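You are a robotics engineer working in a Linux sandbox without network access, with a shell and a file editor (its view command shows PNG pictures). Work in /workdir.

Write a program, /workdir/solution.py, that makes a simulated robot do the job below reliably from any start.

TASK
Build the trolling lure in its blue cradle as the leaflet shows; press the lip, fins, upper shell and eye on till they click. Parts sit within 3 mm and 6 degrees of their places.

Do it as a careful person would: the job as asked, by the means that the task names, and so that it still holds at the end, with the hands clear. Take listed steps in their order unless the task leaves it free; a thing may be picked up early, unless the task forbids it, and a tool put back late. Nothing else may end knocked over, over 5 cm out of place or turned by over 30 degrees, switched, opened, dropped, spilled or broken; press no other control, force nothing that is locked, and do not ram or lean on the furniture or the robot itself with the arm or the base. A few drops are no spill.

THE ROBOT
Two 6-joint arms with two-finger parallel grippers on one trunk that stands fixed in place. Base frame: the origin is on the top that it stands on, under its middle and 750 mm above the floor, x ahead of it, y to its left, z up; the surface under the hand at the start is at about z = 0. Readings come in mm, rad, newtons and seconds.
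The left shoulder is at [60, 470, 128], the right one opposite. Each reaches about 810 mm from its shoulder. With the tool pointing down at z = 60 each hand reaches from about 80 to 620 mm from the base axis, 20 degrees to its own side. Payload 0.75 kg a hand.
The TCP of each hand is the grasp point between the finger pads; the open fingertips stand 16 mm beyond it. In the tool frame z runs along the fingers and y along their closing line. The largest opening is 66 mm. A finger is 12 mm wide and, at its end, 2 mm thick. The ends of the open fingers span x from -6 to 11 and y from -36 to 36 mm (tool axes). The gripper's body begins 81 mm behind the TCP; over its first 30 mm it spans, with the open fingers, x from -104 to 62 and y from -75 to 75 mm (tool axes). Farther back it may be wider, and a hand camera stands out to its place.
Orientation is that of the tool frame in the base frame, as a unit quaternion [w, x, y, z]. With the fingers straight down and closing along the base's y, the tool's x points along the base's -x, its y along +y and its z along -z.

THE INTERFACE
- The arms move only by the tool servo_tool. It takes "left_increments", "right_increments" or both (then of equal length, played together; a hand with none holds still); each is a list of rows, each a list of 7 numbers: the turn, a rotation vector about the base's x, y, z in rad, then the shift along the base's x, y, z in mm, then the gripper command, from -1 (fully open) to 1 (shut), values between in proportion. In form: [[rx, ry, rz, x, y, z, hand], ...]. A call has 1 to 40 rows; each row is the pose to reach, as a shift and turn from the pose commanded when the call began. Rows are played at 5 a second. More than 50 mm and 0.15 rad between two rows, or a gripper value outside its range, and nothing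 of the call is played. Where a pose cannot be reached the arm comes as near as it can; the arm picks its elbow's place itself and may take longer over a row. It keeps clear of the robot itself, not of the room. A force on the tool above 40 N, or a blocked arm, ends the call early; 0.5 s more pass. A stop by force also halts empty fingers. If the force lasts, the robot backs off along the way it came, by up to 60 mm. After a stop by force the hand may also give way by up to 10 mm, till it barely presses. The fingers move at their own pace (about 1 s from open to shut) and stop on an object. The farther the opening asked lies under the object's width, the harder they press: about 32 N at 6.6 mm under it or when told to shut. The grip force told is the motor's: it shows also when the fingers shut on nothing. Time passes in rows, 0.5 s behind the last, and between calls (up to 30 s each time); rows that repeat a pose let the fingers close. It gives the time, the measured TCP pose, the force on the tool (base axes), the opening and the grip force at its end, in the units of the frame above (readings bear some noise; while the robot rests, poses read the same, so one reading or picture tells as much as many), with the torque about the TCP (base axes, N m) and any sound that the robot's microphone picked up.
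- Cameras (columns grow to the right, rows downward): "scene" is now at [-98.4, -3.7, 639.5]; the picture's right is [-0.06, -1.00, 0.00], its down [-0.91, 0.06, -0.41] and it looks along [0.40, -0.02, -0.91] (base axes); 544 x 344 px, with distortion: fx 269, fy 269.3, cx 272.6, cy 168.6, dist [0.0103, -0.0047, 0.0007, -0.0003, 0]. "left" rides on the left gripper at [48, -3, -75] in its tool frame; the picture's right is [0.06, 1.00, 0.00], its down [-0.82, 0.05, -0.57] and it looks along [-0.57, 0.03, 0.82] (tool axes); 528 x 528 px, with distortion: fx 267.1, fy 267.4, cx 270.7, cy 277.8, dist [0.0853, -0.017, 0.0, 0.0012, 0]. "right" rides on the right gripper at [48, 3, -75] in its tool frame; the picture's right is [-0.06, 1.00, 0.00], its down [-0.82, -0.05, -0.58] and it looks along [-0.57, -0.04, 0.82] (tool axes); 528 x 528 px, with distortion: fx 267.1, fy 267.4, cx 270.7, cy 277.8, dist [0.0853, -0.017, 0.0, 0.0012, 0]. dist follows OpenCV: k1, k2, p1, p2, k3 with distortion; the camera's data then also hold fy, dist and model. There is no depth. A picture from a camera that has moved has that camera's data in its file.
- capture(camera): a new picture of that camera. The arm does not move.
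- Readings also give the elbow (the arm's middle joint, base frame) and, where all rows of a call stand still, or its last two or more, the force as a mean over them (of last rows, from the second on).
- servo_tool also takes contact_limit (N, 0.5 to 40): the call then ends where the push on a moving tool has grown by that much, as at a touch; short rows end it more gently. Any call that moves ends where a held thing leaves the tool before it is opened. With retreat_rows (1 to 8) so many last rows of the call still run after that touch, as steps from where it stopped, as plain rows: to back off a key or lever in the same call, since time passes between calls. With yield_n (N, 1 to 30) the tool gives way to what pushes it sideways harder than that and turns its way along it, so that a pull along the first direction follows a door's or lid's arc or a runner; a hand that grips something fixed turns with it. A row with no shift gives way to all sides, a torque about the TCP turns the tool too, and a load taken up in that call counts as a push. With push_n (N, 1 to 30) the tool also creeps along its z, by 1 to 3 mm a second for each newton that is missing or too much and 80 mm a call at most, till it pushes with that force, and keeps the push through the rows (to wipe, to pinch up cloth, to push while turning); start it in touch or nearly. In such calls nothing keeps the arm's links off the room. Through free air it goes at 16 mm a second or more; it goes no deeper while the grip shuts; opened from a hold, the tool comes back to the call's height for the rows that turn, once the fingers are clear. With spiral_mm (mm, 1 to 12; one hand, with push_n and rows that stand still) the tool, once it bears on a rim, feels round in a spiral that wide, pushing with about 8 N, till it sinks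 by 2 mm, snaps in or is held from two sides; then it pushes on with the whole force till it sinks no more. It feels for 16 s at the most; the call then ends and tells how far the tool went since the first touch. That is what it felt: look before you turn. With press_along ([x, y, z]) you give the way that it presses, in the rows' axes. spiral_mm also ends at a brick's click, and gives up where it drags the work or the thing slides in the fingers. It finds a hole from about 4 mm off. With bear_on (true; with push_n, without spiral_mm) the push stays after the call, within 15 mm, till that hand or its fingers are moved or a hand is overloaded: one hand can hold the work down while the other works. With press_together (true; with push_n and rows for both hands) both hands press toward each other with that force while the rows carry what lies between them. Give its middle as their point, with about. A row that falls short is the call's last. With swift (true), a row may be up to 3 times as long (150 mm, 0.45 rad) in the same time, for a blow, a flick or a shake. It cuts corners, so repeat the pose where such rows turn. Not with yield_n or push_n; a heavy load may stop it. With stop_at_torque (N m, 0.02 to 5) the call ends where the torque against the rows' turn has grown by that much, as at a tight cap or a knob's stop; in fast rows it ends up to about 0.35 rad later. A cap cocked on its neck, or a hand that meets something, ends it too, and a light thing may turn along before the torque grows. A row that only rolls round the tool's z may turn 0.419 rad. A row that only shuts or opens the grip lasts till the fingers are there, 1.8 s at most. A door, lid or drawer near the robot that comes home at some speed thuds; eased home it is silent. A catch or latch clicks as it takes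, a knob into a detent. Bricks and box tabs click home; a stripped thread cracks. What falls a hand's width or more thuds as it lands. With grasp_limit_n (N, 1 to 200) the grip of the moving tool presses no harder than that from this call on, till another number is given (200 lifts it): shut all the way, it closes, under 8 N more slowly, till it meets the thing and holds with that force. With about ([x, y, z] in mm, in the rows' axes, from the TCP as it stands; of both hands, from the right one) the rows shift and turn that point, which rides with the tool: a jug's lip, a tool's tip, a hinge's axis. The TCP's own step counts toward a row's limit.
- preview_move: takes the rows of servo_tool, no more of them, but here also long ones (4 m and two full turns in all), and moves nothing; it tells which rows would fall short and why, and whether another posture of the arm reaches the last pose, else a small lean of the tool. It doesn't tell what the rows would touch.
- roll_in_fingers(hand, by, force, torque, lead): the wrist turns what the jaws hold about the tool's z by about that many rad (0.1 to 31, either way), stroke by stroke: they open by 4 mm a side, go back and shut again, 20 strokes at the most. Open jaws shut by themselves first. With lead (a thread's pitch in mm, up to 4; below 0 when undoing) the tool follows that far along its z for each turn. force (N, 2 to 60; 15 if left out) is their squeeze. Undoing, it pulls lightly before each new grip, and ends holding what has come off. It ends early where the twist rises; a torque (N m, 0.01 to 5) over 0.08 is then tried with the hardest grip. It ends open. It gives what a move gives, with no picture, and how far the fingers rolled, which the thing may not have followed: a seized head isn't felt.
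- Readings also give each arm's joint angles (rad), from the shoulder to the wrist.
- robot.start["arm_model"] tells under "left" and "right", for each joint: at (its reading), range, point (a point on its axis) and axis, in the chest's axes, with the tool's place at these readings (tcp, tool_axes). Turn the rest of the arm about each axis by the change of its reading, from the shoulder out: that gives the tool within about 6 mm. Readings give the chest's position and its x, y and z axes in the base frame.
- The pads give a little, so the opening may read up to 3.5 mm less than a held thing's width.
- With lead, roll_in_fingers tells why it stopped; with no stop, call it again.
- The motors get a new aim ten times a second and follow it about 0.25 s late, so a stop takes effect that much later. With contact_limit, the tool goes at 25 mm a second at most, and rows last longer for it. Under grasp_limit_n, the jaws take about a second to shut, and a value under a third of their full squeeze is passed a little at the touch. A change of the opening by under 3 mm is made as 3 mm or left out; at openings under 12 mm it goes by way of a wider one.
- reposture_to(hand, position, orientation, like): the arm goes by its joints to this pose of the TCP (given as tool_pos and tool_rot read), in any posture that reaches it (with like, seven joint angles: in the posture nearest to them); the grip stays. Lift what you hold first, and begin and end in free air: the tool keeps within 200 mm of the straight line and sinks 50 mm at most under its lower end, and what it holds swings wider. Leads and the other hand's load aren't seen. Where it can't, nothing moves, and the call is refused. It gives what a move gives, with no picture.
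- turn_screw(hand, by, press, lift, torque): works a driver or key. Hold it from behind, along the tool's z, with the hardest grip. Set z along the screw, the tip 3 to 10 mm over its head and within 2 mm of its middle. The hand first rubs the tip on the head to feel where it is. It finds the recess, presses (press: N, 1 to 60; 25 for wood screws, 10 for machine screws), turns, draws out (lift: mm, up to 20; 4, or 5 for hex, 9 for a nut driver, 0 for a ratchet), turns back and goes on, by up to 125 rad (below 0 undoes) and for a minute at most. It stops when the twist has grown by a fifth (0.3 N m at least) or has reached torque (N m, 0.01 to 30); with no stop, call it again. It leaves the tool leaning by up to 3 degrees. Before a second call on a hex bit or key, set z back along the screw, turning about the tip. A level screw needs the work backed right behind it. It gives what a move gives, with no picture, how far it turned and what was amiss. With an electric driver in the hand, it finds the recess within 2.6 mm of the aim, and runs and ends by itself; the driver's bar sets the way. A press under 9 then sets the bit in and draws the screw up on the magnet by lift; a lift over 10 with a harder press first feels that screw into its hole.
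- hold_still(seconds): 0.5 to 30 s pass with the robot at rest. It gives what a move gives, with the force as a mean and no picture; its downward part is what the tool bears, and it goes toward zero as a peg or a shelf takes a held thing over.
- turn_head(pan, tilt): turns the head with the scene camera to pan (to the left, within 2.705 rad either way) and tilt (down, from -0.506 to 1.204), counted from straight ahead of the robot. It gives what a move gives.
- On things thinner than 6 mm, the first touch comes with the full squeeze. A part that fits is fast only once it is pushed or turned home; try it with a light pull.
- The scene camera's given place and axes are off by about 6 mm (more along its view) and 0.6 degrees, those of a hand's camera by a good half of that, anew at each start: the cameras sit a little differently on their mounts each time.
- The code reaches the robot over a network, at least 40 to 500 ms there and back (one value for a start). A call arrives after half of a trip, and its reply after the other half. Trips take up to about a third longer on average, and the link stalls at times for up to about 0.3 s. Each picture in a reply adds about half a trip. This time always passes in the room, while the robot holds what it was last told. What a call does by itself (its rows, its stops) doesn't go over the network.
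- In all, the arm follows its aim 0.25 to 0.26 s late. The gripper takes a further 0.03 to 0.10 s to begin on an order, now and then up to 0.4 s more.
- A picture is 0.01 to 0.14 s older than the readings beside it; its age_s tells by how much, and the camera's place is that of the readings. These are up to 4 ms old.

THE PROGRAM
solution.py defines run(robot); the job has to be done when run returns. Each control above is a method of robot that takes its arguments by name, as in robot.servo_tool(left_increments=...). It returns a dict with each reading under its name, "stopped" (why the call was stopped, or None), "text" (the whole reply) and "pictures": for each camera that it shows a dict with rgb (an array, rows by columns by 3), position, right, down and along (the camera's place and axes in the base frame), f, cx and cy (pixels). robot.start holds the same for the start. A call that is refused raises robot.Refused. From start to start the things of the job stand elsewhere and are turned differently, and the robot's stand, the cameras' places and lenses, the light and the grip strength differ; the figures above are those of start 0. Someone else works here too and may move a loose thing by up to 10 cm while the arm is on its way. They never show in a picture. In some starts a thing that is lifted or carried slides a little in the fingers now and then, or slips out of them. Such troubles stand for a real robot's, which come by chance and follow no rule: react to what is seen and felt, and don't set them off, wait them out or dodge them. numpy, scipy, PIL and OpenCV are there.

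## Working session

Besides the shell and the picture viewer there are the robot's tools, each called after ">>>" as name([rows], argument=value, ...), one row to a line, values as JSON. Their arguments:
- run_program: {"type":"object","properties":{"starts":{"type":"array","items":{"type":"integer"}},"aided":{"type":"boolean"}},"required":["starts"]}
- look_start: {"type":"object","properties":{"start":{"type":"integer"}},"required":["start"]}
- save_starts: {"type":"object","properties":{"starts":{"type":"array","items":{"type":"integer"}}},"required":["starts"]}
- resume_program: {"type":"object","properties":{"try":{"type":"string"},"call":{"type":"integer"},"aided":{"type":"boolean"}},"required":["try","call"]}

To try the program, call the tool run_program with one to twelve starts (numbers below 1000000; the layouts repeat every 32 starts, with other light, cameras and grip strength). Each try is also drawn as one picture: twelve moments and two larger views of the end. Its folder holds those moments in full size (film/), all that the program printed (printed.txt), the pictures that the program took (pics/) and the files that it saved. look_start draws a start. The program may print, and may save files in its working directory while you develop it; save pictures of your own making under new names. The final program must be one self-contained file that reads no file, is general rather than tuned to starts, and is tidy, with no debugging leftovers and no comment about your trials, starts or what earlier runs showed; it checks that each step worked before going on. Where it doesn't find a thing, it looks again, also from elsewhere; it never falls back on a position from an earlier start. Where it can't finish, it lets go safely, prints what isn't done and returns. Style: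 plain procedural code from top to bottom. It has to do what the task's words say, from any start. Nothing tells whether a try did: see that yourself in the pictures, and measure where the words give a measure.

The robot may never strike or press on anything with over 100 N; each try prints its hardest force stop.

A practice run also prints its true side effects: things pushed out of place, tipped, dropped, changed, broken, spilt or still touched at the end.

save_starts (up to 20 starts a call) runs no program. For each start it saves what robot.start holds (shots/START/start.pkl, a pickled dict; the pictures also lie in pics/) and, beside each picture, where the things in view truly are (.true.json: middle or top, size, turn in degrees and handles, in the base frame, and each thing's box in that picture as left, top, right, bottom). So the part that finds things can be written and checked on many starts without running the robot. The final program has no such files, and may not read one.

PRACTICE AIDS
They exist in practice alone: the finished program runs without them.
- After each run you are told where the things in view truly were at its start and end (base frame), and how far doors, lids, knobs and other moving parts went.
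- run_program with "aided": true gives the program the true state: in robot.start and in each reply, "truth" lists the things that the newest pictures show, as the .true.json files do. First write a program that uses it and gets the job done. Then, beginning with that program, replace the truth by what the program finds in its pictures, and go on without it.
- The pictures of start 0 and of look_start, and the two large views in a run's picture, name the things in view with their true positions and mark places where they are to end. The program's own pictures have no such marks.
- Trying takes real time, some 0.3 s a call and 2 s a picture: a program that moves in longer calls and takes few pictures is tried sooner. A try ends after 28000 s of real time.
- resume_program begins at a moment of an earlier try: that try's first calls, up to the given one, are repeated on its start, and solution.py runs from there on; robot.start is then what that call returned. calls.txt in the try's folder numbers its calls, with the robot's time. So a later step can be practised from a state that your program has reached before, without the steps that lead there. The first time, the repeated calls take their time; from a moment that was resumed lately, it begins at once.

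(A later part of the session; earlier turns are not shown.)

```bash
cd /workdir; cat src/f_finding.py; cat src/d_parts.py
```

```text
# ---------------------------------------------------------------- finding the parts

# The colours a kind may have, against the mat's grey: log red over green, and log yellow over blue.
HUES = {'belly fin': (.7, 3, .1, 1.05), 'tail fin': (.6, 1.6, .6, 2.5), 'back fin': (-3, -.35, -.2, .8),
        'brass': (-.1, .55, .7, 3), 'eye': (-.1, .55, .7, 3), 'lead': (-.2, .2, -.3, .3), 'ball': (-.2, .25, -.2, .45),
        'swivel': (-.2, .25, -.3, .4), 'lip': (-.3, .15, -.35, .3), 'lower shell': (-.15, .3, -.1, .6),
        'upper shell': (-.6, 1.2, .8, 4)}
YAWS = spin(2, np.radians(np.arange(0, 360, 15)))
FLIP, ON_SIDE = spin(0, np.pi), spin(1, np.pi / 2)


def on_peg(toward):
    """A fin lies on its peg and on its blade's edge, with either face up."""
    tipped = [turn(0.17 * np.cross(UP, face @ unit(toward))) @ face for face in (np.eye(3), FLIP)]
    return np.vstack([YAWS @ R for R in tipped])


RESTING = {'ball': YAWS[:1], 'lead': np.vstack([YAWS[:1], YAWS[:12] @ ON_SIDE]),
           'brass': np.vstack([YAWS[:1], YAWS[:12] @ ON_SIDE]), 'swivel': YAWS @ spin(0, -0.12),
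           'eye': np.vstack([YAWS[:1], [FLIP], YAWS[::2] @ spin(1, 0.75), YAWS[::2] @ spin(1, 2.0)]),
           'lip': np.vstack([YAWS @ ON_SIDE, YAWS]), 'tail fin': on_peg((0, -1, 0))[:24],
           'belly fin': on_peg((-1, -.3, 0)), 'back fin': on_peg((1, 0, 0)),
           'lower shell': np.vstack([YAWS, YAWS @ FLIP]), 'upper shell': np.vstack([YAWS, YAWS @ FLIP])}
ANY_TILT = np.vstack([spin(1, np.radians((0, 45, 90, 135, 180)))]
                     + [spin(1, tilt) @ YAWS[::step] for tilt, step in zip(np.radians((30, 65, 115, 150)), (4, 3, 3, 4))]
                     + [ON_SIDE @ YAWS[3::3]])
# Where the kit's holders take the parts.
HOMES = {'lower shell': [pose((100, 129, 34))], 'upper shell': [pose((100, -140, 20))],
         'lead': [pose((-105, y, 21)) for y in (270, 220)], 'brass': [pose((-53, y, 20)) for y in (270, 220)],
         'ball': [pose((8, y, 24)) for y in (270, 220, 170)],
         'swivel': [pose((22, y, 23), spin(2, np.pi)) for y in (100, 38, -24)],
         'lip': [pose((28, -157.8, 31))], 'eye': [pose((28, -231.7, 20))]}
SURE = {'lower shell': .45, 'upper shell': .42, 'lead': .31, 'brass': .3, 'ball': .36, 'swivel': .45, 'lip': .48,
        'belly fin': .45, 'back fin': .45, 'tail fin': .45, 'eye': .42}
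MIDDLES = {kind: (cloud.min(0) + cloud.max(0)) / 2 for kind, cloud in CLOUDS.items()}
RADII = {kind: np.linalg.norm(cloud - MIDDLES[kind], axis=1).max() for kind, cloud in CLOUDS.items()}


def middle(kind, T):
    return carry(T, MIDDLES[kind][None])[..., 0, :]


def learn_grey(hand, views):
    spots = box(np.arange(-5, 60, 10), np.arange(-300, 300, 10), MAT_TOP)
    found = [colours(view, project(view, spots))[in_sight(view, spots)] for view in views]
    ARMS[hand]['grey'] = np.median(np.log(np.vstack(found) + 6), axis=0)


def in_sight(view, points):
    ahead = unit(points - view['pose'][:3, 3]) @ view['pose'][:3, 2] > 0.55
    return ahead & (sample(view['free'], project(view, points), False) > 0)


def has_hue(kind, view, rgb):
    red, green, blue = np.moveaxis(np.log(rgb + np.float32(6)) - ARMS[view['hand']]['grey'].astype(np.float32), -1, 0)
    low, high, dull, vivid = HUES[kind]
    return (low < red - green) & (red - green < high) & (dull < (red + green) / 2 - blue) & ((red + green) / 2 - blue < vivid)


def blocks_of(tops, bottom=MAT_TOP):
    return [box((x - a / 2, x + a / 2), (y - b / 2, y + b / 2), (bottom, top)) for x, y, a, b, top in tops]


def rim_of(x, y, length, width, top):
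    """A rectangle's rim as short pieces."""
    return [piece for side in (-.5, .5) for k in np.arange(-.45, .5, .1)
            for piece in ((x + side * length, y + k * width, 0, width / 10, top),
                          (x + k * length, y + side * width, length / 10, 0, top))]


WOODEN_BLOCKS = blocks_of(HOLDERS + STANDS)
RIB_BLOCKS = blocks_of(RIBS + POSTS)
RIM_BLOCKS = blocks_of(rim_of(*PLATE)) + blocks_of(rim_of(0, 0, *2 * MAT_HALF, MAT_TOP), 0)


def floor_at(places, lure_too=True):
    """The height of the table, the mat, the cradle's plate or the lower shell's face at these places."""
    on_plate = (np.abs(places[..., :2] - PLATE[:2]) < np.array(PLATE[2:4]) / 2).all(-1)
    floor = np.where(on_plate, PLATE[4], MAT_TOP * (np.abs(places[..., :2]) < MAT_HALF).all(-1))
    if lure_too and any(part['seat'] is not None for part in PARTS):
        x, y = np.moveaxis(places[..., :2] - CRADLE[:2, 3], -1, 0)
        floor = np.where(np.abs(x) < np.interp(y, *np.transpose(SHELL_WIDTHS), left=0, right=0), CRADLE[2, 3], floor)
    return floor


def is_grey(kind):
    return HUES[kind][0] < 0 < HUES[kind][1] and HUES[kind][2] < 0


def unexplained(views, kind, spots):
    """A map over the spots, of a kind's colour or, if it is grey, of edges that nothing known explains."""
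    known = [part for part in PARTS if part['kind'] != 'lower shell' or part['seat'] is None]
    total, weights = 0, 0
    for view in views:
        free = without(view, known, 10)['free']
        for block in WOODEN_BLOCKS + is_grey(kind) * (RIB_BLOCKS + RIM_BLOCKS * (kind != 'ball')):
            blot(free, view, block, 7)
        pixels = project(view, spots)
        if kind == 'ball':
            signs = 2 * shine(view, spots - 2 * UP)
        elif is_grey(kind):
            plain = cv2.morphologyEx(view['smooth'], cv2.MORPH_OPEN, np.ones((3, 3)))
            plain = cv2.GaussianBlur(np.log(plain / np.float32(64) + 12), (0, 0), 0.8)
            edges = np.sqrt(sum(cv2.Sobel(plain, cv2.CV_32F, *k) ** 2 for k in ((1, 0), (0, 1))).mean(2)) / 8
            signs = np.clip((sample(edges, pixels) - .015) / .05, 0, 1)
        else:
            signs = has_hue(kind, view, colours(view, pixels))
        near = np.minimum(150 / np.linalg.norm(spots - view['pose'][:3, 3], axis=-1), 1) ** 2
        weight = in_sight(dict(view, free=free), spots) * near
        total, weights = total + weight * signs, weights + weight
    blur = max(RADII[kind] / 6, 2.2)
    return cv2.GaussianBlur(total, (0, 0), blur) / (cv2.GaussianBlur(weights, (0, 0), blur) + 0.1)


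def best_views(views, place, count=4):
    """The nearest views that show a place, from differing sides."""
    around = place + box((-7, 7), (-7, 7), (0,))
    showing = [view for view in views if in_sight(view, around).sum() >= 3]
    chosen = []
    for view in sorted(showing, key=lambda view: np.linalg.norm(view['pose'][:3, 3] - place)):
        if all(np.linalg.norm(view['pose'][:3, 3] - other['pose'][:3, 3]) > 15 for other in chosen):
            chosen.append(view)
    return chosen[:count]


def slide_over(kind, views, T, shifts):
    """The best of these shifts of a pose, by the edges under its outline, and its score."""
    total, count = 0, 10
    for view in views:
        _, at, normal, bright = silhouette(kind, view, T)
        every = len(at) // 30 + 1
        at, normal, bright = at[::every], normal[::every], bright[::every]
        moved = at + (project(view, middle(kind, T) + shifts) - project(view, middle(kind, T)[None]))[:, None]
        if len(at):
            apart = 1.5 + RADII[kind] / 20
            inside, outside = colours(view, moved - apart * normal), colours(view, moved + apart * normal)
            step = contrast(inside, outside, bright, SHAPES[kind][1]) * 60 / ((inside + outside).mean(-1) / 2 + 12)
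            total, count = total + np.clip(step / 20, -0.3, 1).sum(1), count + len(at)
    return (total.max() / count, shifted(T, shifts[total.argmax()])) if count > 10 else (0.0, T)


def likeness(kind, views, T):
    """The share of the part's body that shows the part's colour."""
    body = carry(T, MIDDLES[kind] + 0.8 * (CLOUDS[kind][::len(CLOUDS[kind]) // 100] - MIDDLES[kind]))
    return np.concatenate([has_hue(kind, view, colours(view, project(view, body))[in_sight(view, body)])
                           for view in views] + [[0]]).mean()


def shine(view, places):
    """How much of a highlight shows where balls at these places would mirror the lamps overhead, from 0 to 1."""
    mirror = places + 6 * unit(unit(view['pose'][:3, 3] - places) + UP)
    return sample(view['glint'], project(view, mirror)) / 255


def by_shine(views, T):
    """A ball's pose moved to where its highlight shows best, and how well."""
    places = T[:3, 3] + box(np.arange(-5, 5.1, 0.5), np.arange(-5, 5.1, 0.5), 0)
    seen = np.array([in_sight(view, places) for view in views] + [0 * places[:, 0]])
    level = sum(shine(view, places) * weight for view, weight in zip(views, seen)) / (seen.sum(0) + 0.3)
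    best = cv2.GaussianBlur(level.reshape(21, 21), (0, 0), 2).argmax()
    return pose(places[best], T[:3, :3]), level[best]


def outshines(views, place):
    """How much brighter the middle of a ball at this place is than the most of it and its rim, from 0 to 1."""
    inner = place + box(*[np.linspace(-2.8, 2.8, 7)] * 3)
    ratios = [0.0]
    for view in views:
        ray = unit(place - view['pose'][:3, 3])
        across = unit(np.cross(ray, (1, 0, 0)))
        rim = place + lathe([(5.5, 0), (7.5, 0)]) @ np.array([across, np.cross(ray, across), ray])
        values = [colours(view, project(view, points)).min(-1) + 12 for points in (inner, rim)]
        ratios.append(np.percentile(values[0], 99) / max(np.percentile(values[0], 65), np.percentile(values[1], 80)))
    return np.clip((np.mean(ratios[1:] or ratios) - 1.05) / 0.4, 0, 1)


def tried_at(kind, views, place, thorough=False):
    """The likeliest poses of a part of this kind at a place: at rest on the floor or, if thorough, in any way."""
    size = RADII[kind]
    reach = np.linspace(-1, 1, 7) * max(size / 3, 5.4)
    shifts = box(reach, reach, (0, 6, 12) if 'fin' in kind or thorough else (0,))
    floors = np.unique(floor_at(place + box((-6, 0, 6), (-6, 0, 6), 0))) if size < 15 or thorough else [floor_at(place)]
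    if kind == 'ball':
        return [pose((*place[:2], floor + 6)) for floor in floors]
    turns = RESTING[kind]
    if thorough:
        turns = (YAWS[::2, None] @ ANY_TILT[:len(ANY_TILT) if size > 15 else 5]).reshape(-1, 3, 3)
    tries = []
    for floor in floors:
        for R in turns:
            T = pose(place - R @ MIDDLES[kind], R)
            T[2, 3] = floor - (CLOUDS[kind] @ R[2]).min()
            tries.append(slide_over(kind, views[:4 - thorough], T, shifts))
    tries.sort(key=lambda tried: -tried[0])
    return [T for score, T in tries[:8 if thorough else 4 if size > 15 else 2] if score > 0.2]


def settled(kind, views, T, thorough=False):
    """A part fitted from a rough pose, with a score for how well the pictures bear it out."""
    if RADII[kind] > 15:
        for reaches in ((8, 6, 4, 3), (5, 3, 2, 2)):
            T, share = fit_part(kind, views, T, [0.3] * 3 + [6] * 3, reaches)
    elif kind == 'ball':
        T, glint = by_shine(views, T)
        T, share = fit_part(kind, views, T, [0.1] * 3 + [0.3, 0.3, 0.1], (3, 2, 2))
        share = glint * outshines(views, T[:3, 3]) * (0.6 + min(share, 0.4))
    else:
        T, share = fit_part(kind, views, T, [0.1 + 0.2 * thorough] * 3 + [6, 6, 0.4 + 3 * thorough], (4, 3, 2, 2))
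    points = carry(T, CLOUDS[kind][::4])
    floors = np.array([floor_at(points + by, False) for by in box((-3, 3), (-3, 3), 0)])
    lies = (floors.min(0) - points[:, 2]).max() < 4 and (points[:, 2] - floor_at(points)).min() < 17
    score = share * min(likeness(kind, views, T) / 0.4, 1) * (lies or 'shell' in kind) * (1 if len(views) > 1 else 0.5)
    for other, place in WORLD['doubted']:
        score *= 0.8 if other == kind and np.linalg.norm(place - middle(kind, T)) < 6 else 1
    return {'kind': kind, 'pose': T, 'score': score, 'hand': None, 'seat': None}


def rested(kind, views, T):
    """A fitted pose, or, if the pictures bear that out about as well, the like one at rest on the ground or in a holder."""
    if kind == 'ball':
        return T
    homes = [home for home in HOMES.get(kind, []) if np.linalg.norm(home[:3, 3] - T[:3, 3]) < 4]
    ups = np.array([homes[0][2, :3], -homes[0][2, :3]]) if homes else RESTING[kind][:, 2]
    level = turn(np.cross(T[:3, :3] @ ups[(ups @ T[2, :3]).argmax()], UP)) @ T[:3, :3]
    level = pose(middle(kind, T) - level @ MIDDLES[kind], level)
    points = carry(level, CLOUDS[kind])
    ground = np.min([WORLD['ground'][cells(points + by)] for by in box((-1.5, 1.5), (-1.5, 1.5), 0)], axis=0)
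    drop = homes[0][2, 3] - level[2, 3] if homes else (ground - points[:, 2]).max()
    level, share = fit_part(kind, views, shifted(level, drop * UP), [.01, .01, .1, 3, 3, .2], (5, 3, 2, 2))
    trace('rested', displacement(T, level), share, fit_part(kind, views, T, POSE_NOISE, (2,))[1])
    return level if abs(drop) < 5 and share > 0.8 * fit_part(kind, views, T, POSE_NOISE, (2,))[1] else T


def candidates(views, kind, around, radius, thorough):
    """Fits of a kind at the places where the views show most signs of it."""
    xs, ys = (np.arange(c - r, c + r, 2.0) for c, r in zip(around, radius))
    spots = np.stack([*np.meshgrid(xs, ys, indexing='ij'), np.zeros((len(xs), len(ys)))], -1)
    open_table = cv2.dilate(WORLD['walls'][cells(spots)], np.ones((7, 7))) == 0
    count = (20 if RADII[kind] < 15 else 12) if is_grey(kind) and 'shell' not in kind else 4 + 6 * (RADII[kind] < 15)
    found, tried = [], [np.full(3, np.inf)]
    for height in {'lead': (8, 20), 'lip': (3, 22), 'ball': (8,)}.get(kind, (8, 20)[:1 + thorough]):
        spots[..., 2] = floor_at(spots) + height
        level = (unexplained(views, kind, spots) * open_table).astype(np.float32)
        peaks = np.argwhere((level == cv2.dilate(level, np.ones((5, 5)))) & (level > 0.12))
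        for place in spots[tuple(peaks[np.argsort(-level[tuple(peaks.T)])].T)][:count // (1 + 2 * thorough)]:
            if np.linalg.norm((tried - place)[:, :2], axis=1).min() > 3:
                tried.append(place)
                near = best_views(views, place)
                found += [settled(kind, near, T, thorough) for T in tried_at(kind, near, place, thorough)]
    return found


def apart(part, other):
    """Whether two parts can both be where they are said to be."""
    inner = [carry(one['pose'], MIDDLES[one['kind']] + 0.7 * (CLOUDS[one['kind']][::8] - MIDDLES[one['kind']]))[:, :2]
             for one in (part, other)]
    return cKDTree(inner[0]).query(inner[1])[0].min() > 1.5


def missing():
    return {kind: count for kind in SHAPES
            if (count := len(SEATS.get(kind, [0])) - sum(part['kind'] == kind for part in PARTS)) > 0}


def accept(found, least):
    for part in sorted(found, key=lambda part: -part['score']):
        if part['score'] > least * SURE[part['kind']] and part['kind'] in missing() and all(
                apart(part, other) for other in PARTS if other['hand'] is None):
            PARTS.append(part)


def find_parts(views, around=(0, 0), radius=(250, 480), wanted=SHAPES, thorough=False):
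    """Adds to the known parts those of the missing ones that these views show."""
    accept([settled(kind, best_views(views, middle(kind, T)), T) for kind in missing() for T in HOMES.get(kind, [])
            if kind in wanted and (np.abs(T[:2, 3] - around) < radius).all()], 1.3)
    for kinds in (('lower shell', 'upper shell'), ('tail fin', 'belly fin', 'back fin', 'eye', 'brass'),
                  ('lip', 'swivel'), ('ball', 'lead')):
        accept([part for kind in kinds if kind in missing() and kind in wanted
                for part in candidates(views, kind, around, radius, thorough)], 1.0)


def find_leaflet(views):
    """The pose of the middle of the leaflet's lower edge, or None."""
    xs, ys = np.arange(130, 220.0), np.arange(-360, 360.0)
    spots = np.stack([*np.meshgrid(xs, ys, indexing='ij'), np.zeros((len(xs), len(ys)))], -1)
    rise, weight = 0, 0.1
    for view in views:
        seen = in_sight(view, spots)
        value = np.log(colours(view, project(view, spots)).mean(-1) + 12)
        step = np.roll(value, -5, 0) - np.roll(value, 1, 0)
        rise, weight = rise + seen * np.clip(step / 0.3, -1, 1), weight + seen
    along = np.r_[np.arange(-206, 207, 4), np.outer((-1, 1), np.arange(216, 260, 4)).ravel()]
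    tries = box(np.arange(154, 190), np.arange(-90, 91, 3), np.radians(np.arange(-4, 4.1, 0.5)))
    points = np.dstack([tries[:, 1:2] + along - ys[0], tries[:, :1] - tries[:, 2:] * along - xs[0]])
    score = (sample((rise / weight).astype(np.float32), points) * np.sign(LEAFLET_HALF - np.abs(along))).mean(1)
    x, y, yaw = tries[score.argmax()]
    return pose((x, y, 0), spin(2, yaw)) if score.max() > 0.3 else None


# ---------------------------------------------------------------- the parts
#
# A part is a union of convex pieces, given by their corners. The lure's frame lies in the middle of
# the face between its shells, with y toward the nose and x toward the back.

def prism(corners, half):
    return np.array([(x, y, z) for x, y in corners for z in (-half, half)], float)


def lathe(profile, count=20):
    """A body of revolution about z from (radius, height) pairs."""
    angle = np.arange(count) * 2 * np.pi / count
    grow = 2 / (1 + np.cos(np.pi / count))
    return np.vstack([np.c_[grow * r * np.cos(angle), grow * r * np.sin(angle), np.full(count, z)] for r, z in profile])


def circle(x, y, z, radius, bright, facing=1):
    """Edge points on a circle. Each has a place, an outward direction, the way its face looks and its inner side."""
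    angle = np.arange(16) * np.pi / 8
    out = np.c_[np.cos(angle), np.sin(angle), 0 * angle]
    return np.c_[[x, y, z] + radius * out, out, np.tile([0, 0, facing, bright], (16, 1))]


def on_both_ends(z, radius):
    return np.vstack([circle(0, 0, side * z, radius, EITHER, side) for side in (1, -1)])


def border(corners, z, bright, spacing=4):
    """Edge points round a counter-clockwise polygon."""
    rows = []
    for a, b in zip(np.array(corners, float), np.roll(corners, -1, 0)):
        count = int(np.linalg.norm(b - a) / spacing) + 1
        rows += [[*a + (b - a) * (k + 0.5) / count, z, *unit([b[1] - a[1], a[0] - b[0], 0]), *UP, bright]
                 for k in range(count)]
    return np.array(rows)


def lip_rim():
    """Both edges of the lip's narrow rim, which catches the light."""
    half = [(0, 7)] + [(y, z) for z, y in LIP_PADDLE]
    rows = border([(y, -z) for y, z in half] + half[::-1], 0, BRIGHT, 1.5)
    return np.array([[1.5 * side, y, z, side, 0, 0, 0, out_y, out_z, BRIGHT]
                     for y, z, _, out_y, out_z in rows[:, :5] for side in (1, -1)])


SHELL_WIDTHS = [(-106.2, 11.1), (-79, 16.4), (-54, 20.7), (-29, 24.3), (-10, 26.1), (10, 26.9), (34, 27.4), (52, 26.8),
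                (66, 25.6), (81, 22.3), (93, 17.9), (101, 12.8), (106.2, 8.3)]
SHELL_RIM = [(w, y) for y, w in SHELL_WIDTHS] + [(-w, y) for y, w in SHELL_WIDTHS[::-1]]


def on_dome(x, y):
    """The point of the upper shell's outside over (x, y)."""
    width = np.interp(y, *np.transpose(SHELL_WIDTHS))
    rise = np.maximum(1 - np.abs(x / (width - 0.6)) ** 2.8, 0) ** (1 / 2.8)
    return np.stack(np.broadcast_arrays(x, y, rise * (0.68 * width + 0.5)), -1)


ACROSS = np.outer((-1, 1), (1, .997, .98, .95, .9, .82, .72, .6, .45, .27, .1)).ravel()
DOME = np.vstack([on_dome((w - 0.6) * ACROSS, y) for y, w in SHELL_WIDTHS])


def stripe_marks():
    """The edges of the upper shell's black stripes."""
    rows = []
    for centre, width in ((-80.3, 9.8), (-57, 10), (-31.5, 10.1), (-4, 10.5), (23.5, 10.6), (48.9, 10.7)):
        x = np.interp(centre + 2, *np.transpose(SHELL_WIDTHS)) * np.array([-.72, -.6, -.2, 0, .3, .6])
        for side, bend in ((-1, (4.9, 3.7, .8, 0, -1.25, -3.2)), (1, (-1.4, -.9, -.1, 0, .15, .2))):
            y = centre + side * width / 2 + np.array(bend)
            outward = side * unit(np.c_[-np.gradient(y, x), 1 + 0 * x, 0 * x])
            rows.append(np.c_[on_dome(x, y), outward, np.tile([*UP, DARK], (len(x), 1))])
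    return np.vstack(rows)


SEATS = {
    'lead': [pose((-10, 40, 0)), pose((-10, 16, 0))],
    'brass': [pose((-9, -8, 0)), pose((-7, -30, 0))],
    'ball': [pose((11, y, 0)) for y in (60, 34, 8)],
    'swivel': [pose((2, 90, 0)), pose((-11, 64, 0), spin(2, np.pi / 2)), pose((-5, -52, 0), spin(2, np.pi / 2))],
    'lip': [pose((-9, 83, 0), spin(2, np.radians(40)))],
    'belly fin': [pose((-5, -74, 0))], 'back fin': [pose((13, -24, 0))], 'tail fin': [pose((0, -95, 0))],
    'upper shell': [pose()], 'eye': [pose((6, 80, 16))]}
HOLES = {'lead': 6.7, 'brass': 5.7, 'ball': 7.0, 'belly fin': 4.7, 'back fin': 4.7, 'tail fin': 4.7}
PEG = lathe([(3.7, -6), (4.5, -5.2), (4.5, 5.2), (3.7, 6)])
PEG_ENDS = on_both_ends(5.5, 4.2)
LIP_PADDLE = [(7, 16.5), (15.8, 24.5), (17.4, 36), (17.2, 41), (15, 45.6), (11.5, 48.4), (7, 49.5)]
TAIL_HALF = [(0, -13.3), (4.6, -13.3), (18.3, -33.3), (18.9, -35.5), (17.8, -38.2), (14.8, -39.6), (0, -35.8)]
RED, GREEN, YELLOW, AMBER, GREY = (1, -1, 0), (-.8, 1.3, -.5), (.5, .5, -1), (1.2, -.6, -.6), (.33, .34, .33)
# pieces; the mix of colours that sets the part off, and its side of the outline; edges on its top
SHAPES = {
    'lower shell': ([DOME * [1, 1, -1]], GREY, None, np.vstack(
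        [border(SHELL_RIM, 0, BRIGHT)] + [circle(*T[:3, 3], r, DARK) for kind, r in HOLES.items() for T in SEATS[kind]]
        + [border(carry(T, box((-5.3, 5.3), (-6.4, 6.4), 0))[[0, 1, 3, 2], :2], 0, DARK) for T in SEATS['swivel']]
        + [border(carry(SEATS['lip'][0], box((-1.7, 1.7), (-.2, 13), 0))[[0, 1, 3, 2], :2], 0, DARK)])),
    'upper shell': ([DOME], YELLOW, BRIGHT, np.vstack([stripe_marks(), circle(6, 80, 16, 3.2, EITHER)])),
    'lead': ([lathe([(5.4, -11), (6.5, -9.9), (6.5, 9.9), (5.4, 11)])], GREY, EITHER,
             np.vstack([on_both_ends(11, 5.4), on_both_ends(9.9, 6.5)])),
    'brass': ([lathe([(4.5, -10), (5.5, -9), (5.5, 9), (4.5, 10)])], YELLOW, BRIGHT,
              np.vstack([on_both_ends(10, 4.5), on_both_ends(9, 5.5)])),
    'ball': ([lathe([(6.04 * np.sin(a), 6.04 * np.cos(a)) for a in np.linspace(0, np.pi, 11)])], GREY, EITHER, None),
    'swivel': ([lathe([(3.6, -6), (4.7, -4), (5, 0), (4.7, 4), (3.6, 6)]) @ spin(0, np.pi / 2),
                lathe([(1.2, 6), (1.2, 18)], 8) @ spin(0, np.pi / 2),
                lathe([(5, -1), (5.7, -.7), (6, 0), (5.7, .7), (5, 1)]) + [0, 23, 0]], GREY, EITHER,
               on_both_ends(0, 4) + 23 * np.eye(10)[1]),
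    'lip': ([box((-1.5, 1.5), (0, 17), (-7, 7)),
             np.array([(x, y, side * z) for z, y in LIP_PADDLE for side in (-1, 1) for x in (-1.5, 1.5)])],
            GREY, EITHER, lip_rim()),
    'belly fin': ([PEG, box((-14.5, 0), (-4.5, 4.5), (-1.5, 1.5)),
                   prism([(-15.5, 7.2), (-11.3, -19.5), (-21.5, -21), (-23.5, -20.1), (-30.4, -8.5), (-30.8, -5.5),
                          (-29.4, -3.4)], 1.5)], RED, BRIGHT, PEG_ENDS),
    'back fin': ([PEG, box((0, 14), (-4.5, 4.5), (-1.5, 1.5)),
                  prism([(14.9, 23.7), (30.5, 15.7), (32.5, 13.7), (33.2, 11), (25.3, -22.8), (23.7, -25.6), (21, -27),
                         (10.5, -29.9)], 1.5)], GREEN, BRIGHT, PEG_ENDS),
    'tail fin': ([PEG, box((-4.5, 4.5), (-14, 0), (-1.5, 1.5)), prism(TAIL_HALF, 1.5),
                  prism(TAIL_HALF, 1.5) * [-1, 1, 1]], RED, BRIGHT, PEG_ENDS),
    'eye': ([lathe([(6.4, 0), (7, 1), (7, 4.5), (6, 7), (4, 8.5), (0, 9.3)]), lathe([(3, -5), (3, 0)])],
            AMBER, BRIGHT, circle(0, 0, 8.8, 3.2, DARK))}


def under_face(view, points):
    """Which points the lower shell's face hides."""
    eye, points = carry(inverse(view['face']), view['pose'][None, :3, 3]), carry(inverse(view['face']), points)
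    x, y, _ = (points + (eye - points) * (points[:, 2] / (points[:, 2] - eye[:, 2]))[:, None]).T
    return (points[:, 2] < 0.5) & (np.abs(x) < np.interp(y, *np.transpose(SHELL_WIDTHS), left=0, right=0))


def silhouette(kind, view, T):
    """Points of the part on its outline in a view, with their pixels, outward normals and kinds of edge."""
    pieces, _, bright, marks = SHAPES[kind]
    points, at, normal, hulls, owner = [], [], [], [], []
    for number, piece in enumerate(pieces if bright else []):
        pixels = project(view, carry(T, piece))
        order = cv2.convexHull(pixels.astype(np.float32), returnPoints=False).ravel()
        order = np.append(order, order[0])
        sides = np.diff(pixels[order], axis=0)
        length = np.r_[0, np.cumsum(np.linalg.norm(sides, axis=1))]
        count = int(np.clip(length[-1] / 3, 12, 120))
        walk = np.interp((np.arange(count) + 0.5) / count * length[-1], length, np.arange(len(length)))
        side, share = walk.astype(int), (walk % 1)[:, None]
        outward = unit(sides[:, ::-1] * [1, -1])
        points.append(piece[order[side]] * (1 - share) + piece[order[side + 1]] * share)
        normal.append(outward[side])
        owner.append(np.full(count, number))
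        hulls.append((outward, (outward * pixels[order[:-1]]).sum(1)))
    rows = np.zeros((0, 8))
    if bright:
        points, normal, owner = np.vstack(points), np.vstack(normal), np.concatenate(owner)
        at = project(view, carry(T, points))
        shown = np.all([((at + 1.5 * normal) @ outward.T - level).max(1) > 0 for outward, level in hulls], axis=0)
        rows = np.c_[points, at, normal, np.full(len(at), bright)][shown]
    if marks is not None:
        outward, facing = marks[:, 3:6] @ T[:3, :3].T, marks[:, 6:9] @ T[:3, :3].T
        at, normal = image_normals(view, carry(T, marks[:, :3]), np.cross(facing, outward), outward)
        shown = (facing @ unit(view['pose'][:3, 3] - T[:3, 3]) > 0.25) & (facing[:, 2] > 0.3)
        rows = np.vstack([rows, np.c_[marks[:, :3], at, normal, marks[:, 9]][shown]])
    rows = rows[sample(view['free'], rows[:, 3:5], False) > 0]
    if 'face' in view:
        rows = rows[~under_face(view, carry(T, rows[:, :3]))]
    return rows[:, :3], rows[:, 3:5], rows[:, 5:7], rows[:, 7]


def fit_part(kind, views, T, spread, reaches=(6, 4, 3, 2, 2), expected=None):
    """The part's pose that best fits its edges in the views, and the share of them that was found.

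    spread tells how far it may be from the expected pose: about and along the mat's axes, or as a covariance."""
    expected = T if expected is None else expected
    prior = np.linalg.inv(np.diag(np.square(spread)) if np.ndim(spread) == 1 else spread)
    share = 0.0
    for reach in reaches:
        terms = []
        for view in views:
            points, at, normal, bright = silhouette(kind, view, T)
            if len(points) > 3:
                terms.append((view, points, normal, *find_edges(view, at, normal, bright, reach, SHAPES[kind][1])))
        if not terms:
            return T, 0.0
        weight = np.concatenate([term[4] for term in terms])
        for _ in range(2):
            miss, J = slopes(lambda d: np.hstack([
                ((project(view, carry(displaced(T, d), points)) - found) * normal).sum(-1)
                for view, points, normal, found, _ in terms]), np.zeros(6), POSE_NOISE / 10)
            W = weight / (1 + (3 * miss / reach) ** 2) ** 2 * 4 / reach ** 2
            T = displaced(T, -np.linalg.solve(J.T @ (J * W[:, None]) + prior,
                                              J.T @ (W * miss) + prior @ displacement(expected, T)))
        share = (weight / (1 + (miss / 0.9) ** 2)).mean()
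    return T, share
```

```bash
cd /workdir; cat src/a_frames.py src/b_arm.py; cat lib.py; cat t7.py t36.py sm.py
```

```text
"""Builds the trolling lure in its cradle.

Lengths are in mm, angles in rad. Poses are 4 x 4 matrices in the mat's frame (origin under the
mat's middle, x away from the robot, y toward the cradle's nose, z up from the table) unless they
are called readings, which are in the robot's base frame.
"""
import cv2
import numpy as np
from scipy.spatial import ConvexHull, cKDTree
from scipy.spatial.transform import Rotation

HANDS = ('left', 'right')
OTHER = {'left': 'right', 'right': 'left'}
UP = np.array([0.0, 0.0, 1.0])
DOWN = np.diag([-1.0, 1.0, -1.0])


# ---------------------------------------------------------------- frames

def unit(v):
    v = np.asarray(v, float)
    return v / (np.linalg.norm(v, axis=-1, keepdims=True) + 1e-12)


def spin(axis, angle):
    """Rotation matrices about x, y or z (axis 0, 1 or 2)."""
    i, j = (axis + 1) % 3, (axis + 2) % 3
    R = np.zeros(np.shape(angle) + (3, 3))
    R[..., axis, axis] = 1
    R[..., i, i] = R[..., j, j] = np.cos(angle)
    R[..., j, i] = np.sin(angle)
    R[..., i, j] = -np.sin(angle)
    return R


def turn(vector):
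    vector = np.asarray(vector, float)
    return Rotation.from_rotvec(vector.reshape(-1, 3)).as_matrix().reshape(vector.shape + (3,))


def turn_vector(R):
    return Rotation.from_matrix(R.reshape(-1, 3, 3)).as_rotvec().reshape(R.shape[:-1])


def pose(place=(0, 0, 0), R=np.eye(3)):
    place = np.asarray(place, float)
    T = np.zeros(np.broadcast_shapes(place.shape[:-1], R.shape[:-2]) + (4, 4))
    T[..., :3, :3], T[..., :3, 3], T[..., 3, 3] = R, place, 1
    return T


def inverse(T):
    return np.linalg.inv(T)


def nudged(T, step):
    """T turned by step[:3] and shifted by step[3:], both in its own axes."""
    return T @ pose(step[..., 3:], turn(step[..., :3]))


def gap(A, B):
    """The step that nudges A to B."""
    D = inverse(A) @ B
    return np.concatenate([turn_vector(D[..., :3, :3]), D[..., :3, 3]], -1)


def shifted(T, by):
    return pose(by) @ T


def carry(T, points):
    return points @ np.swapaxes(T[..., :3, :3], -1, -2) + T[..., None, :3, 3]


def displaced(T, step):
    """T turned about its own origin by step[:3] and shifted by step[3:], both in the outer axes."""
    return pose(T[..., :3, 3] + step[..., 3:], turn(step[..., :3]) @ T[..., :3, :3])


def displacement(A, B):
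    return np.concatenate([turn_vector(B[..., :3, :3] @ inverse(A[..., :3, :3])), B[..., :3, 3] - A[..., :3, 3]], -1)


def box(*ranges):
    return np.stack(np.meshgrid(*ranges), -1).reshape(-1, 3).astype(float)


# ---------------------------------------------------------------- the arms

JOINT_LOW = np.array([-2.9, -1.2, 0.3, -1.5, 0.4, -2.9])
JOINT_HIGH = np.array([2.9, 1.35, 2.7, 1.5, 2.12, 2.9])
FRICTION_BAND = np.array([2.8, 18.0, 8.5, 1.5, 4.0, 1.5]) / 1000
# The tool's own frame has the axes of the reading and its origin between the fingers' ends.
FINGER_ENDS = np.array([4.2, 0.0, 16.0])
# How far off each may be: joint zeros, sag, the base on the mat, the camera on its mount, the fingers.
CALIBRATION_SPREAD = np.array([.03] * 6 + [.015] * 3 + [.005, .005, .02, 10, 10, 2] + [.006] * 3 + [3] * 3
                              + [.7, 2, .7])
STIFFNESS = np.array([145.0, 245.0, 340.0, 55.0, 100.0, 40.0]) * 1000      # N mm per rad
SIDE_FRICTION = 6.0      # N that the joints' friction may feign sideways
POSE_NOISE = np.array([.0012] * 3 + [.2] * 3)
ARMS = {}


def read_pose(reply, hand):
    w, x, y, z = reply[hand + '_tool_rot']
    return pose(reply[hand + '_tool_pos'], Rotation.from_quat([x, y, z, w]).as_matrix())


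def forward(hand, q):
    """The reading that belongs to these joint angles."""
    upper, fore, tool = ARMS[hand]['links']
    A = spin(2, q[..., 0]) @ spin(1, q[..., 1])
    B = A @ spin(1, q[..., 2])
    R = B @ spin(2, q[..., 3]) @ spin(1, q[..., 4]) @ spin(2, q[..., 5])
    return pose(ARMS[hand]['shoulder'] + upper * A[..., 2] + fore * B[..., 2] + tool * R[..., 2], R)


def backward(hand, reading):
    """The joint angles of a reading; out of reach, the elbow comes out straight."""
    upper, fore, tool = ARMS[hand]['links']
    wrist = reading[..., :3, 3] - tool * reading[..., :3, 2] - ARMS[hand]['shoulder']
    waist = np.arctan2(wrist[..., 1], wrist[..., 0])
    bend = np.arccos(np.clip(((wrist ** 2).sum(-1) - upper ** 2 - fore ** 2) / (2 * upper * fore), -1, 1))
    lean = (np.arctan2(np.hypot(wrist[..., 0], wrist[..., 1]), wrist[..., 2])
            - np.arctan2(fore * np.sin(bend), upper + fore * np.cos(bend)))
    W = spin(1, -lean - bend) @ spin(2, -waist) @ reading[..., :3, :3]
    return np.stack([waist, lean, bend, np.arctan2(W[..., 1, 2], W[..., 0, 2]),
                     np.arccos(np.clip(W[..., 2, 2], -1, 1)), np.arctan2(W[..., 2, 1], -W[..., 2, 0])], -1)


def joint_errors(q, calibration):
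    errors = calibration[..., :6] + 0 * q
    upper, fore = np.sin(q[..., 1]), np.sin(q[..., 1] + q[..., 2])
    errors[..., 1] += calibration[..., 6] * upper + calibration[..., 7] * fore
    errors[..., 2] += calibration[..., 8] * fore
    return errors


def base_pose(hand, calibration):
    """Takes the base frame to the mat's frame, with corrections about the hand's shoulder."""
    pivot = pose(ARMS[hand]['shoulder'])
    return ARMS[hand]['base'] @ nudged(pivot, calibration[..., 9:15]) @ inverse(pivot)


def true_pose(hand, q, calibration):
    return (base_pose(hand, calibration) @ forward(hand, q + joint_errors(q, calibration))
            @ pose(FINGER_ENDS + calibration[..., 21:]))


def lens_pose(hand, q, calibration):
    return true_pose(hand, q, calibration) @ nudged(ARMS[hand]['mount'], calibration[..., 15:21])


def tool(hand):
    """Where the hand truly is."""
    return true_pose(hand, ARMS[hand]['q'], ARMS[hand]['calibration'])


def shoulder(hand):
    return (ARMS[hand]['base'] @ pose(ARMS[hand]['shoulder']))[:3, 3]


def joints_for(hand, T):
    calibration = ARMS[hand]['calibration']
    q = backward(hand, inverse(base_pose(hand, calibration)) @ T @ pose(-FINGER_ENDS - calibration[21:]))
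    return q - joint_errors(q, calibration)


def joint_room(hand, T):
    """How far the joints stay from their limits at T; below zero it is out of reach."""
    q = joints_for(hand, T)
    return np.minimum(q - JOINT_LOW, JOINT_HIGH - q).min(-1)


def slopes(function, x, size):
    """The value of a function of many rows at x, and its derivatives along the last axis."""
    values = function(x + np.vstack([0 * size, np.diag(size)]))
    return values[0], np.moveaxis(values[1:] - values[0], 0, -1) / size


def calibrate(hand):
    """Fits the arm's errors to all that its camera has told about its own place."""
    arm = ARMS[hand]
    q, seen, certainty = (np.array(column) for column in zip(*arm['sightings']))
    x = arm['calibration']
    for attempt in range(3):
        miss, J = slopes(lambda c: gap(seen, lens_pose(hand, q, c[:, None])), x, CALIBRATION_SPREAD / 100)
        surprise = np.einsum('ni,nij,nj->n', miss, certainty, miss)
        W = certainty / (1 + surprise / 12)[:, None, None] if attempt else certainty
        H = np.einsum('nia,nij,njb->ab', J, W, J, optimize=True) + np.diag(CALIBRATION_SPREAD ** -2)
        g = np.einsum('nia,nij,nj->a', J, W, miss, optimize=True) + x / CALIBRATION_SPREAD ** 2
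        H[15:21, 15:21] += arm['mount certainty']
        g[15:21] += arm['mount certainty'] @ (x[15:21] - arm['mount error'])
        x = x - np.linalg.solve(H, g)
    arm['calibration'], arm['doubt'] = x, np.linalg.inv(H)


def meet_arms(robot):
    for hand in HANDS:
        model = robot.start['arm_model'][hand]
        points = np.array([model['point'][k] for k in (1, 3, 5)] + [model['tcp']])
        reading = read_pose(robot.start, hand)
        ARMS[hand] = {
            'shoulder': points[0] + robot.start['chest position'],
            'links': np.linalg.norm(np.diff(points, axis=0), axis=1),
            'mount': inverse(reading @ pose(FINGER_ENDS)) @ picture_pose(robot.start['pictures'][hand]),
            'base': pose(), 'calibration': np.zeros(24), 'doubt': np.diag(CALIBRATION_SPREAD ** 2),
            'mount error': np.zeros(6), 'mount certainty': np.zeros((6, 6)), 'sightings': [],
            'slack': np.zeros(6), 'force': np.zeros(3), 'grip': -1.0, 'width': robot.start[hand + '_gripper_width']}
        ARMS[hand]['q'] = backward(hand, reading)


# ---------------------------------------------------------------- moving
#
# Each joint rests somewhere inside a band of friction about its command. 'slack' follows how far
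# the command is ahead of the joint, so that a move can take up that play.

def note_reply(reply, hand=None, commanded=0.0):
    for side in HANDS:
        arm = ARMS[side]
        q = backward(side, read_pose(reply, side))
        arm['slack'] = arm['slack'] + (commanded if side == hand else 0) - (q - arm['q'])
        arm['q'], arm['width'] = q, reply[side + '_gripper_width']
        arm['force'] = arm['base'][:3, :3] @ reply[side + '_ft_force']
        if not touches(side):
            arm['slack'] = np.clip(arm['slack'], -FRICTION_BAND, FRICTION_BAND)
    for part in PARTS:
        if part['hand']:
            part['pose'] = tool(part['hand']) @ part['in hand']
    heard = reply.get('heard') or ''
    WORLD['clicks'] += heard.count('snap') + heard.count('click')
    return reply


def touches(hand):
    """Whether the hand bears down harder than the joints' friction can feign."""
    return ARMS[hand]['force'][2] > 5


def play(robot, hand, path, hold=1, **options):
    """Commands a path of readings, which begins at the present command."""
    arm = ARMS[hand]
    aim = arm['q'] + arm['slack']
    start = forward(hand, aim)
    path = np.concatenate([path] + [path[-1:]] * hold)
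    rows = np.c_[turn_vector(path[:, :3, :3] @ start[:3, :3].T).round(5),
                 (path[:, :3, 3] - start[:3, 3]).round(3), np.full(len(path), arm['grip'])]
    reply = robot.servo_tool(**{hand + '_increments': rows.tolist()}, **options)
    note_reply(reply, hand, backward(hand, path[-1]) - aim)
    if reply['stopped']:
        arm['slack'] = np.zeros(6)
    return reply


def slide(robot, hand, by, pace=4.0, hold=1, **options):
    """Shifts the command along a line, without turning it."""
    arm = ARMS[hand]
    by = np.asarray(by, float) @ base_pose(hand, arm['calibration'])[:3, :3]
    count = int(np.clip(np.ceil(np.linalg.norm(by) / pace), 1, 40 - hold))
    path = shifted(forward(hand, arm['q'] + arm['slack']), np.outer(np.arange(1, count + 1) / count, by))
    return play(robot, hand, path, hold, **options)


def move(robot, hand, T, pace=30.0):
    """Goes to T along a straight line, with the wrist turning the way its joints allow."""
    arm = ARMS[hand]
    goal = joints_for(hand, T)
    while True:
        aim = arm['q'] + arm['slack']
        ahead = np.clip(arm['slack'] + 3 * (goal - arm['q']), -FRICTION_BAND, FRICTION_BAND)
        ends = forward(hand, np.array([aim, goal + ahead]))
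        line = ends[1, :3, 3] - ends[0, :3, 3]
        swing = turn_vector(forward(hand, np.linspace(aim, goal, 21)[1:])[:, :3, :3]
                            @ inverse(forward(hand, np.linspace(aim, goal, 21)[:-1])[:, :3, :3]))
        count = int(max(np.linalg.norm(line) / pace, 20 * np.linalg.norm(swing, axis=1).max() / 0.11)) + 2
        share = np.arange(1, count + 1) / count
        share = (share - 0.25 * np.sin(2 * np.pi * share) / (2 * np.pi))[:38, None]
        path = forward(hand, aim + share * (goal + ahead - aim))
        path[:, :3, 3] = ends[0, :3, 3] + share * line
        reply = play(robot, hand, path, 2)
        if reply['stopped'] or count <= 38:
            return reply


def tool_slopes(hand):
    """How the tool turns and shifts with each joint."""
    arm, T = ARMS[hand], tool(hand)
    return slopes(lambda q: displacement(T, true_pose(hand, q, arm['calibration'])), arm['q'], np.full(6, 1e-4))[1]


def shift_command(hand, wanted):
    """The shift of the command that takes up the joints' play and then moves the tool as wanted."""
    J = tool_slopes(hand)
    to_joints, by = np.linalg.inv(J)[:, 3:], np.array(wanted, float)
    for _ in range(60):
        ahead = ARMS[hand]['slack'] + to_joints @ by
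        by += 0.4 * (wanted - J[3:] @ (ahead - np.clip(ahead, -FRICTION_BAND, FRICTION_BAND)))
    return by


def step_to(robot, hand, place, point=(0, 0, 0)):
    """One careful step that brings a point of the tool's frame to a place nearby."""
    return slide(robot, hand, shift_command(hand, place - (tool(hand) @ pose(point))[:3, 3]), hold=2)


def settle(robot, hand, T, point=(0, 0, 0), within=0.3, angle=0.02):
    """Brings the tool from nearby to T, most exactly at one point of it; tells whether it got there."""
    for _ in range(3):
        if np.linalg.norm(gap(tool(hand), T)[:3]) > angle:
            move(robot, hand, T, 8.0)
    place = (T @ pose(point))[:3, 3]
    for _ in range(8):
        miss = place - (tool(hand) @ pose(point))[:3, 3]
        if np.hypot(miss[0], miss[1]) < within and abs(miss[2]) < 2 * within:
            return True
        step_to(robot, hand, place, point)
    return False


def bear(robot, hand, force):
    """Shifts the command by what the joints must give for the tool to press with this force."""
    arm = ARMS[hand]
    lacking = force + arm['force']
    lacking[:2] *= max(1 - SIDE_FRICTION / (np.linalg.norm(lacking[:2]) + 1e-6), 0)
    give = 0.85 * lacking @ tool_slopes(hand)[3:] / STIFFNESS
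    return play(robot, hand, forward(hand, arm['q'] + arm['slack'] + np.outer((0.35, 0.7, 1), give)), 3)


def sink(robot, hand, bottom, force=7):
    """Goes straight down to a height, unless the tool comes to bear on something with this force."""
    for _ in range(10):
        left = tool(hand)[2, 3] - bottom
        if left < 0.6 or ARMS[hand]['force'][2] > force:
            break
        slide(robot, hand, shift_command(hand, -np.clip(left, 1.2, 2.5) * UP), hold=2)


def feel(robot, hand):
    """Feels round for a hole with what the hand holds."""
    arm = ARMS[hand]
    note_reply(robot.servo_tool(**{hand + '_increments': [[0, 0, 0, 0, 0, 0, arm['grip']]] * 3},
                                push_n=5, spiral_mm=3, press_along=[0, 0, -1]))
    arm['slack'] = -arm['force'] @ tool_slopes(hand)[3:] / STIFFNESS
    bear(robot, hand, -3 * UP)


def aim_grip(hand, width):
    """Sets the opening that the hand's next move takes on."""
    ARMS[hand]['grip'] = float(np.clip(1 - width / 33, -1, 1))


def open_to(robot, hand, width):
    aim_grip(hand, width)
    slide(robot, hand, (0, 0, 0), hold=2)
import glob,pickle,time,sys,os,json
for _f in sorted(glob.glob('/workdir/src/*.py')): exec(compile(open(_f).read(),_f,'exec'))
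from mont import mont
np.set_printoptions(precision=2,suppress=True,linewidth=190)
def dots(view,P,s=1,im=None,c=(0,255,255),gamma=1):
    if im is None: im=cv2.resize((255*(view['rgb']/255.)**gamma).astype(np.uint8),None,fx=s,fy=s,interpolation=cv2.INTER_CUBIC)
    for u in project(view,np.asarray(P,float)):
        if (np.abs(u)<900).all(): cv2.circle(im,tuple(((u+.5)*s-.5).round().astype(int)),1 if s>1 else 0,c,-1)
    return im
def load(run):
    LOG,st=pickle.load(open(glob.glob(f'/workdir/runs/{run}*/log.pkl')[0],'rb'))
    for k,v in st.items():
        if k in globals(): globals()[k].clear(); (globals()[k].update if isinstance(v,dict) else globals()[k].extend)(v)
    WORLD.update({k:WORLD[k].astype(np.float32) for k in ('ground','walls') if k in WORLD}); WORLD.setdefault('clicks',0); WORLD.setdefault('doubted',[]); WORLD.setdefault('failed grasps',[])
    for d in LOG['views']: d['dir']=glob.glob(f'/workdir/runs/{run}*/')[0]
    return LOG
def view_of(d):
    rgb=cv2.imdecode(d['jpg'],1) if 'jpg' in d else np.ascontiguousarray(cv2.imread(d['dir']+'views/%d.png'%d['n'])[:,:,::-1]); v=dict(d); v.update(glint=make_view(dict(rgb=rgb,f=1,cx=0,cy=0),None)['glint'],rgb=rgb,free=np.ones(rgb.shape[:2],np.uint8),smooth=cv2.GaussianBlur(rgb.astype(np.uint16)*64,(0,0),0.7))
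    mask_fingers(v,d['widths'][d['hand']]); o=OTHER[d['hand']]
    for b in hand_blocks(d['widths'][o]): blot(v['free'],v,carry(d['tools'][o],b),5)
    return v
def label(im,t):
    im=np.ascontiguousarray(im); cv2.putText(im,str(t),(4,16),0,0.55,(0,255,255),2); return im
def down(x, y, z, yaw=0, pitch=0, roll=0):
    return pose((x, y, z), spin(2, np.radians(yaw)) @ spin(1, np.radians(pitch)) @ spin(0, np.radians(roll)) @ DOWN)
def rect(v,T,a0,a1,b0,b1,s,grid=10,gamma=.6):
    """ortho onto plane z=0 of frame T; a=T.x to the right, b=T.y up"""
    a=np.arange(a0,a1,1/s); b=np.arange(b1,b0,-1/s); A,B=np.meshgrid(a,b); P=carry(T,np.stack([A,B,0*A],-1).reshape(-1,3))
    uv=project(v,P).reshape(*A.shape,2).astype(np.float32); im=cv2.remap((255*(v['rgb']/255.)**gamma).astype(np.uint8),uv,None,cv2.INTER_CUBIC)
    if grid: gridon(im,a0,a1,b0,b1,s,grid)
    return im
def gridon(im,a0,a1,b0,b1,s,grid):
    for x in np.arange(np.ceil(a0/grid)*grid,a1,grid):
        cv2.putText(im,str(int(x)),(int((x-a0)*s)-8,10),0,.38,(0,255,255),1)
        for y in np.arange(np.ceil(b0/grid)*grid,b1,grid): cv2.circle(im,(int(round((x-a0)*s)),int(round((b1-y)*s))),1,(0,255,255),-1)
    for y in np.arange(np.ceil(b0/grid)*grid,b1,grid): cv2.putText(im,str(int(y)),(0,int((b1-y)*s)+4),0,.38,(0,255,255),1)
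def crop(v,kind,T,r=None,size=300,gamma=.7,also=()):
    P=np.vstack(SHAPES[kind][0]); uv=project(v,carry(T,P)); c=(uv.max(0)+uv.min(0))/2; r=r or max((uv.max(0)-uv.min(0)).max()*.62,22); s=size/2/r
    im=cv2.warpAffine((255*(v['rgb']/255.)**gamma).astype(np.uint8),np.array([[s,0,size/2-s*c[0]],[0,s,size/2-s*c[1]]]),(size,size),flags=cv2.INTER_CUBIC)
    for k,TT,col in [(kind,T,(0,255,255))]+[(a,b,(255,0,255)) for a,b in also]:
        for u in silhouette(k,v,TT)[1]: cv2.circle(im,tuple(((u-c)*s+size/2).round().astype(int).clip(-999,999)),1,col,-1)
    return im
def ps(T): return '%s r%s'%(T[:3,3].round(1),np.degrees(turn_vector(T[:3,:3])).round(1))
KIND={'lower lure shell':'lower shell','upper lure shell':'upper shell','lead ballast weight':'lead','brass ballast weight':'brass','rattle ball':'ball','hook swivel':'swivel','diving lip':'lip','tail fin':'tail fin','back fin':'back fin','belly fin':'belly fin','lure eye':'eye'}
def survey(s):
    L=load('01[67]_start%d'%s); off=np.array([t for t in L['truth0'] if t['name']=='upper lure shell'][0]['centre'])-[100,-140,30]
    th=[]
    for d in L['views'][::-1]:
        for t in d['truth']:
            c=np.array(t['centre'])-off
            if t['name'] in KIND and not any(k==KIND[t['name']] and (np.linalg.norm(c-p)<4 or k not in('lead','brass','ball','swivel')) for k,p,_ in th): th.append((KIND[t['name']],c,t))
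    return [view_of(d) for d in L['views'] if d['tag']!='fingers'],th

def trace(*a): pass
from lib import *
def prep(s):
    V,th=survey(s); map_room(ARMS['left']['base']); PARTS.clear()
    for h in HANDS: learn_grey(h,[v for v in V if v['hand']==h])
    return V,th
if __name__=='__main__':
  _acc=accept; ALL=[]
  def accept(found,least): ALL.extend(found); _acc(found,least)
  for s in eval(sys.argv[1]):
    V,th=prep(s); t=time.time(); ALL.clear()
    Lf=find_leaflet(V)
    if Lf is not None: map_room(ARMS['left']['base'],Lf,216)
    find_parts(V); o=[]
    for p in PARTS:
        e=min([np.linalg.norm(middle(p['kind'],p['pose'])-c) for k,c,_ in th if k==p['kind']]+[99])
        if p['kind'] not in('swivel','lower shell','upper shell') or e>3: o.append('%s%d%s'%(p['kind'][:3],100*p['score'],'/%.1f'%e if p['kind']=='ball' and e<6 else '' if e<2.6 else '(%.0f)'%e if e<6 else '(BAD%s)'%middle(p['kind'],p['pose']).astype(int)))
    bad=sorted([p for p in ALL if min(np.linalg.norm(middle(p['kind'],p['pose'])-c)-(RADII[k] if k==p['kind'] else 0) for k,c,_ in th)>0 and not any(p is q for q in PARTS) and all(apart(p,q) for q in PARTS)],key=lambda p:-p['score']/SURE[p['kind']])
    print(s,'%.0fs'%(time.time()-t),None if Lf is None else Lf[:2,3].astype(int),*o,missing() or '','| next',*['%s%d%s'%(p['kind'][:2],100*p['score'],middle(p['kind'],p['pose']).astype(int)) for p in bad[:1]])
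from t7 import *
for s,kind in eval(sys.argv[1]):
  V,th=prep(s)
  Lf=find_leaflet(V)
  if Lf is not None: map_room(ARMS['left']['base'],Lf,216)
  PARTS[:]=[p for p in pickle.load(open('v/parts%d.pkl'%s,'rb'))[0] if p['kind']!=kind]
  k,c,t=[x for x in th if x[0]==kind][0]
  for thorough in (False,True):
    t0=time.time(); f=sorted(candidates(V,kind,c[:2],(90,90),thorough),key=lambda p:-p['score'])
    print(s,kind,t['tilt'],thorough,'%.0fs'%(time.time()-t0),[(round(float(p['score']),2),round(float(np.linalg.norm(middle(kind,p['pose'])-c)),1),int(np.degrees(np.arccos(p['pose'][2,2])))) for p in f[:4]])
import sys,glob,re
# sm.py run [kinds regex]: one line per step
pat=sys.argv[2] if len(sys.argv)>2 else '.'
for f in sorted(glob.glob('/workdir/runs/%s*/trace.txt'%sys.argv[1])):
    s=open(f).read(); name=f.split('/')[-2].split('start')[1]
    for blk in re.split(r'(?m)^(?=\d+ =====)',s)[1:]:
        L=[l.split(' ',2) for l in blk.strip().split('\n')]
        if not re.search(pat,L[0][2]): continue
        o=[name,L[0][0],L[0][2]+':']
        for i,l in enumerate(L[1:],1):
            w=l[1]; a=l[2] if len(l)>2 else ''; nx=L[i+1][1] if i+1<len(L) else ''
            num=re.findall(r'-?\d+\.?\d*(?:e-?\d+)?|inf',a)
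            if w=='plan': o.append(a[0].upper()+num[-1][:3])
            elif w=='lifted': o.append('w'+num[0][:-1])
            elif w=='miss': o.append('m') if o[-1][0]!='m' else o.append(o.pop()+'m')
            elif w=='low' and nx!='low': o.append('h%.1f'%float(num[2]))
            elif w=='reply': o.append('<'+a.replace('the force on the tool passed i','F').replace(' ','')[:22]+'>')
            elif w=='press': o.append('p'+num[0]+'/'+num[-1].rstrip('.'))
            elif w=='seat': o.append('seat'+a.replace(' r[','[').replace('[ ','['))
            elif w=='search': o.append('S')
            elif w=='TRUE': o.append('T'+re.sub(r'array|[()\[\] ]|\.0|\.(?=[,\]])','',a.replace(') (',' | ')))
            elif w not in('low','held','lure','watch','confirm','at','MARK'): o.append('{'+w+' '+a[:40]+'}')
        print(' '.join(o))
```

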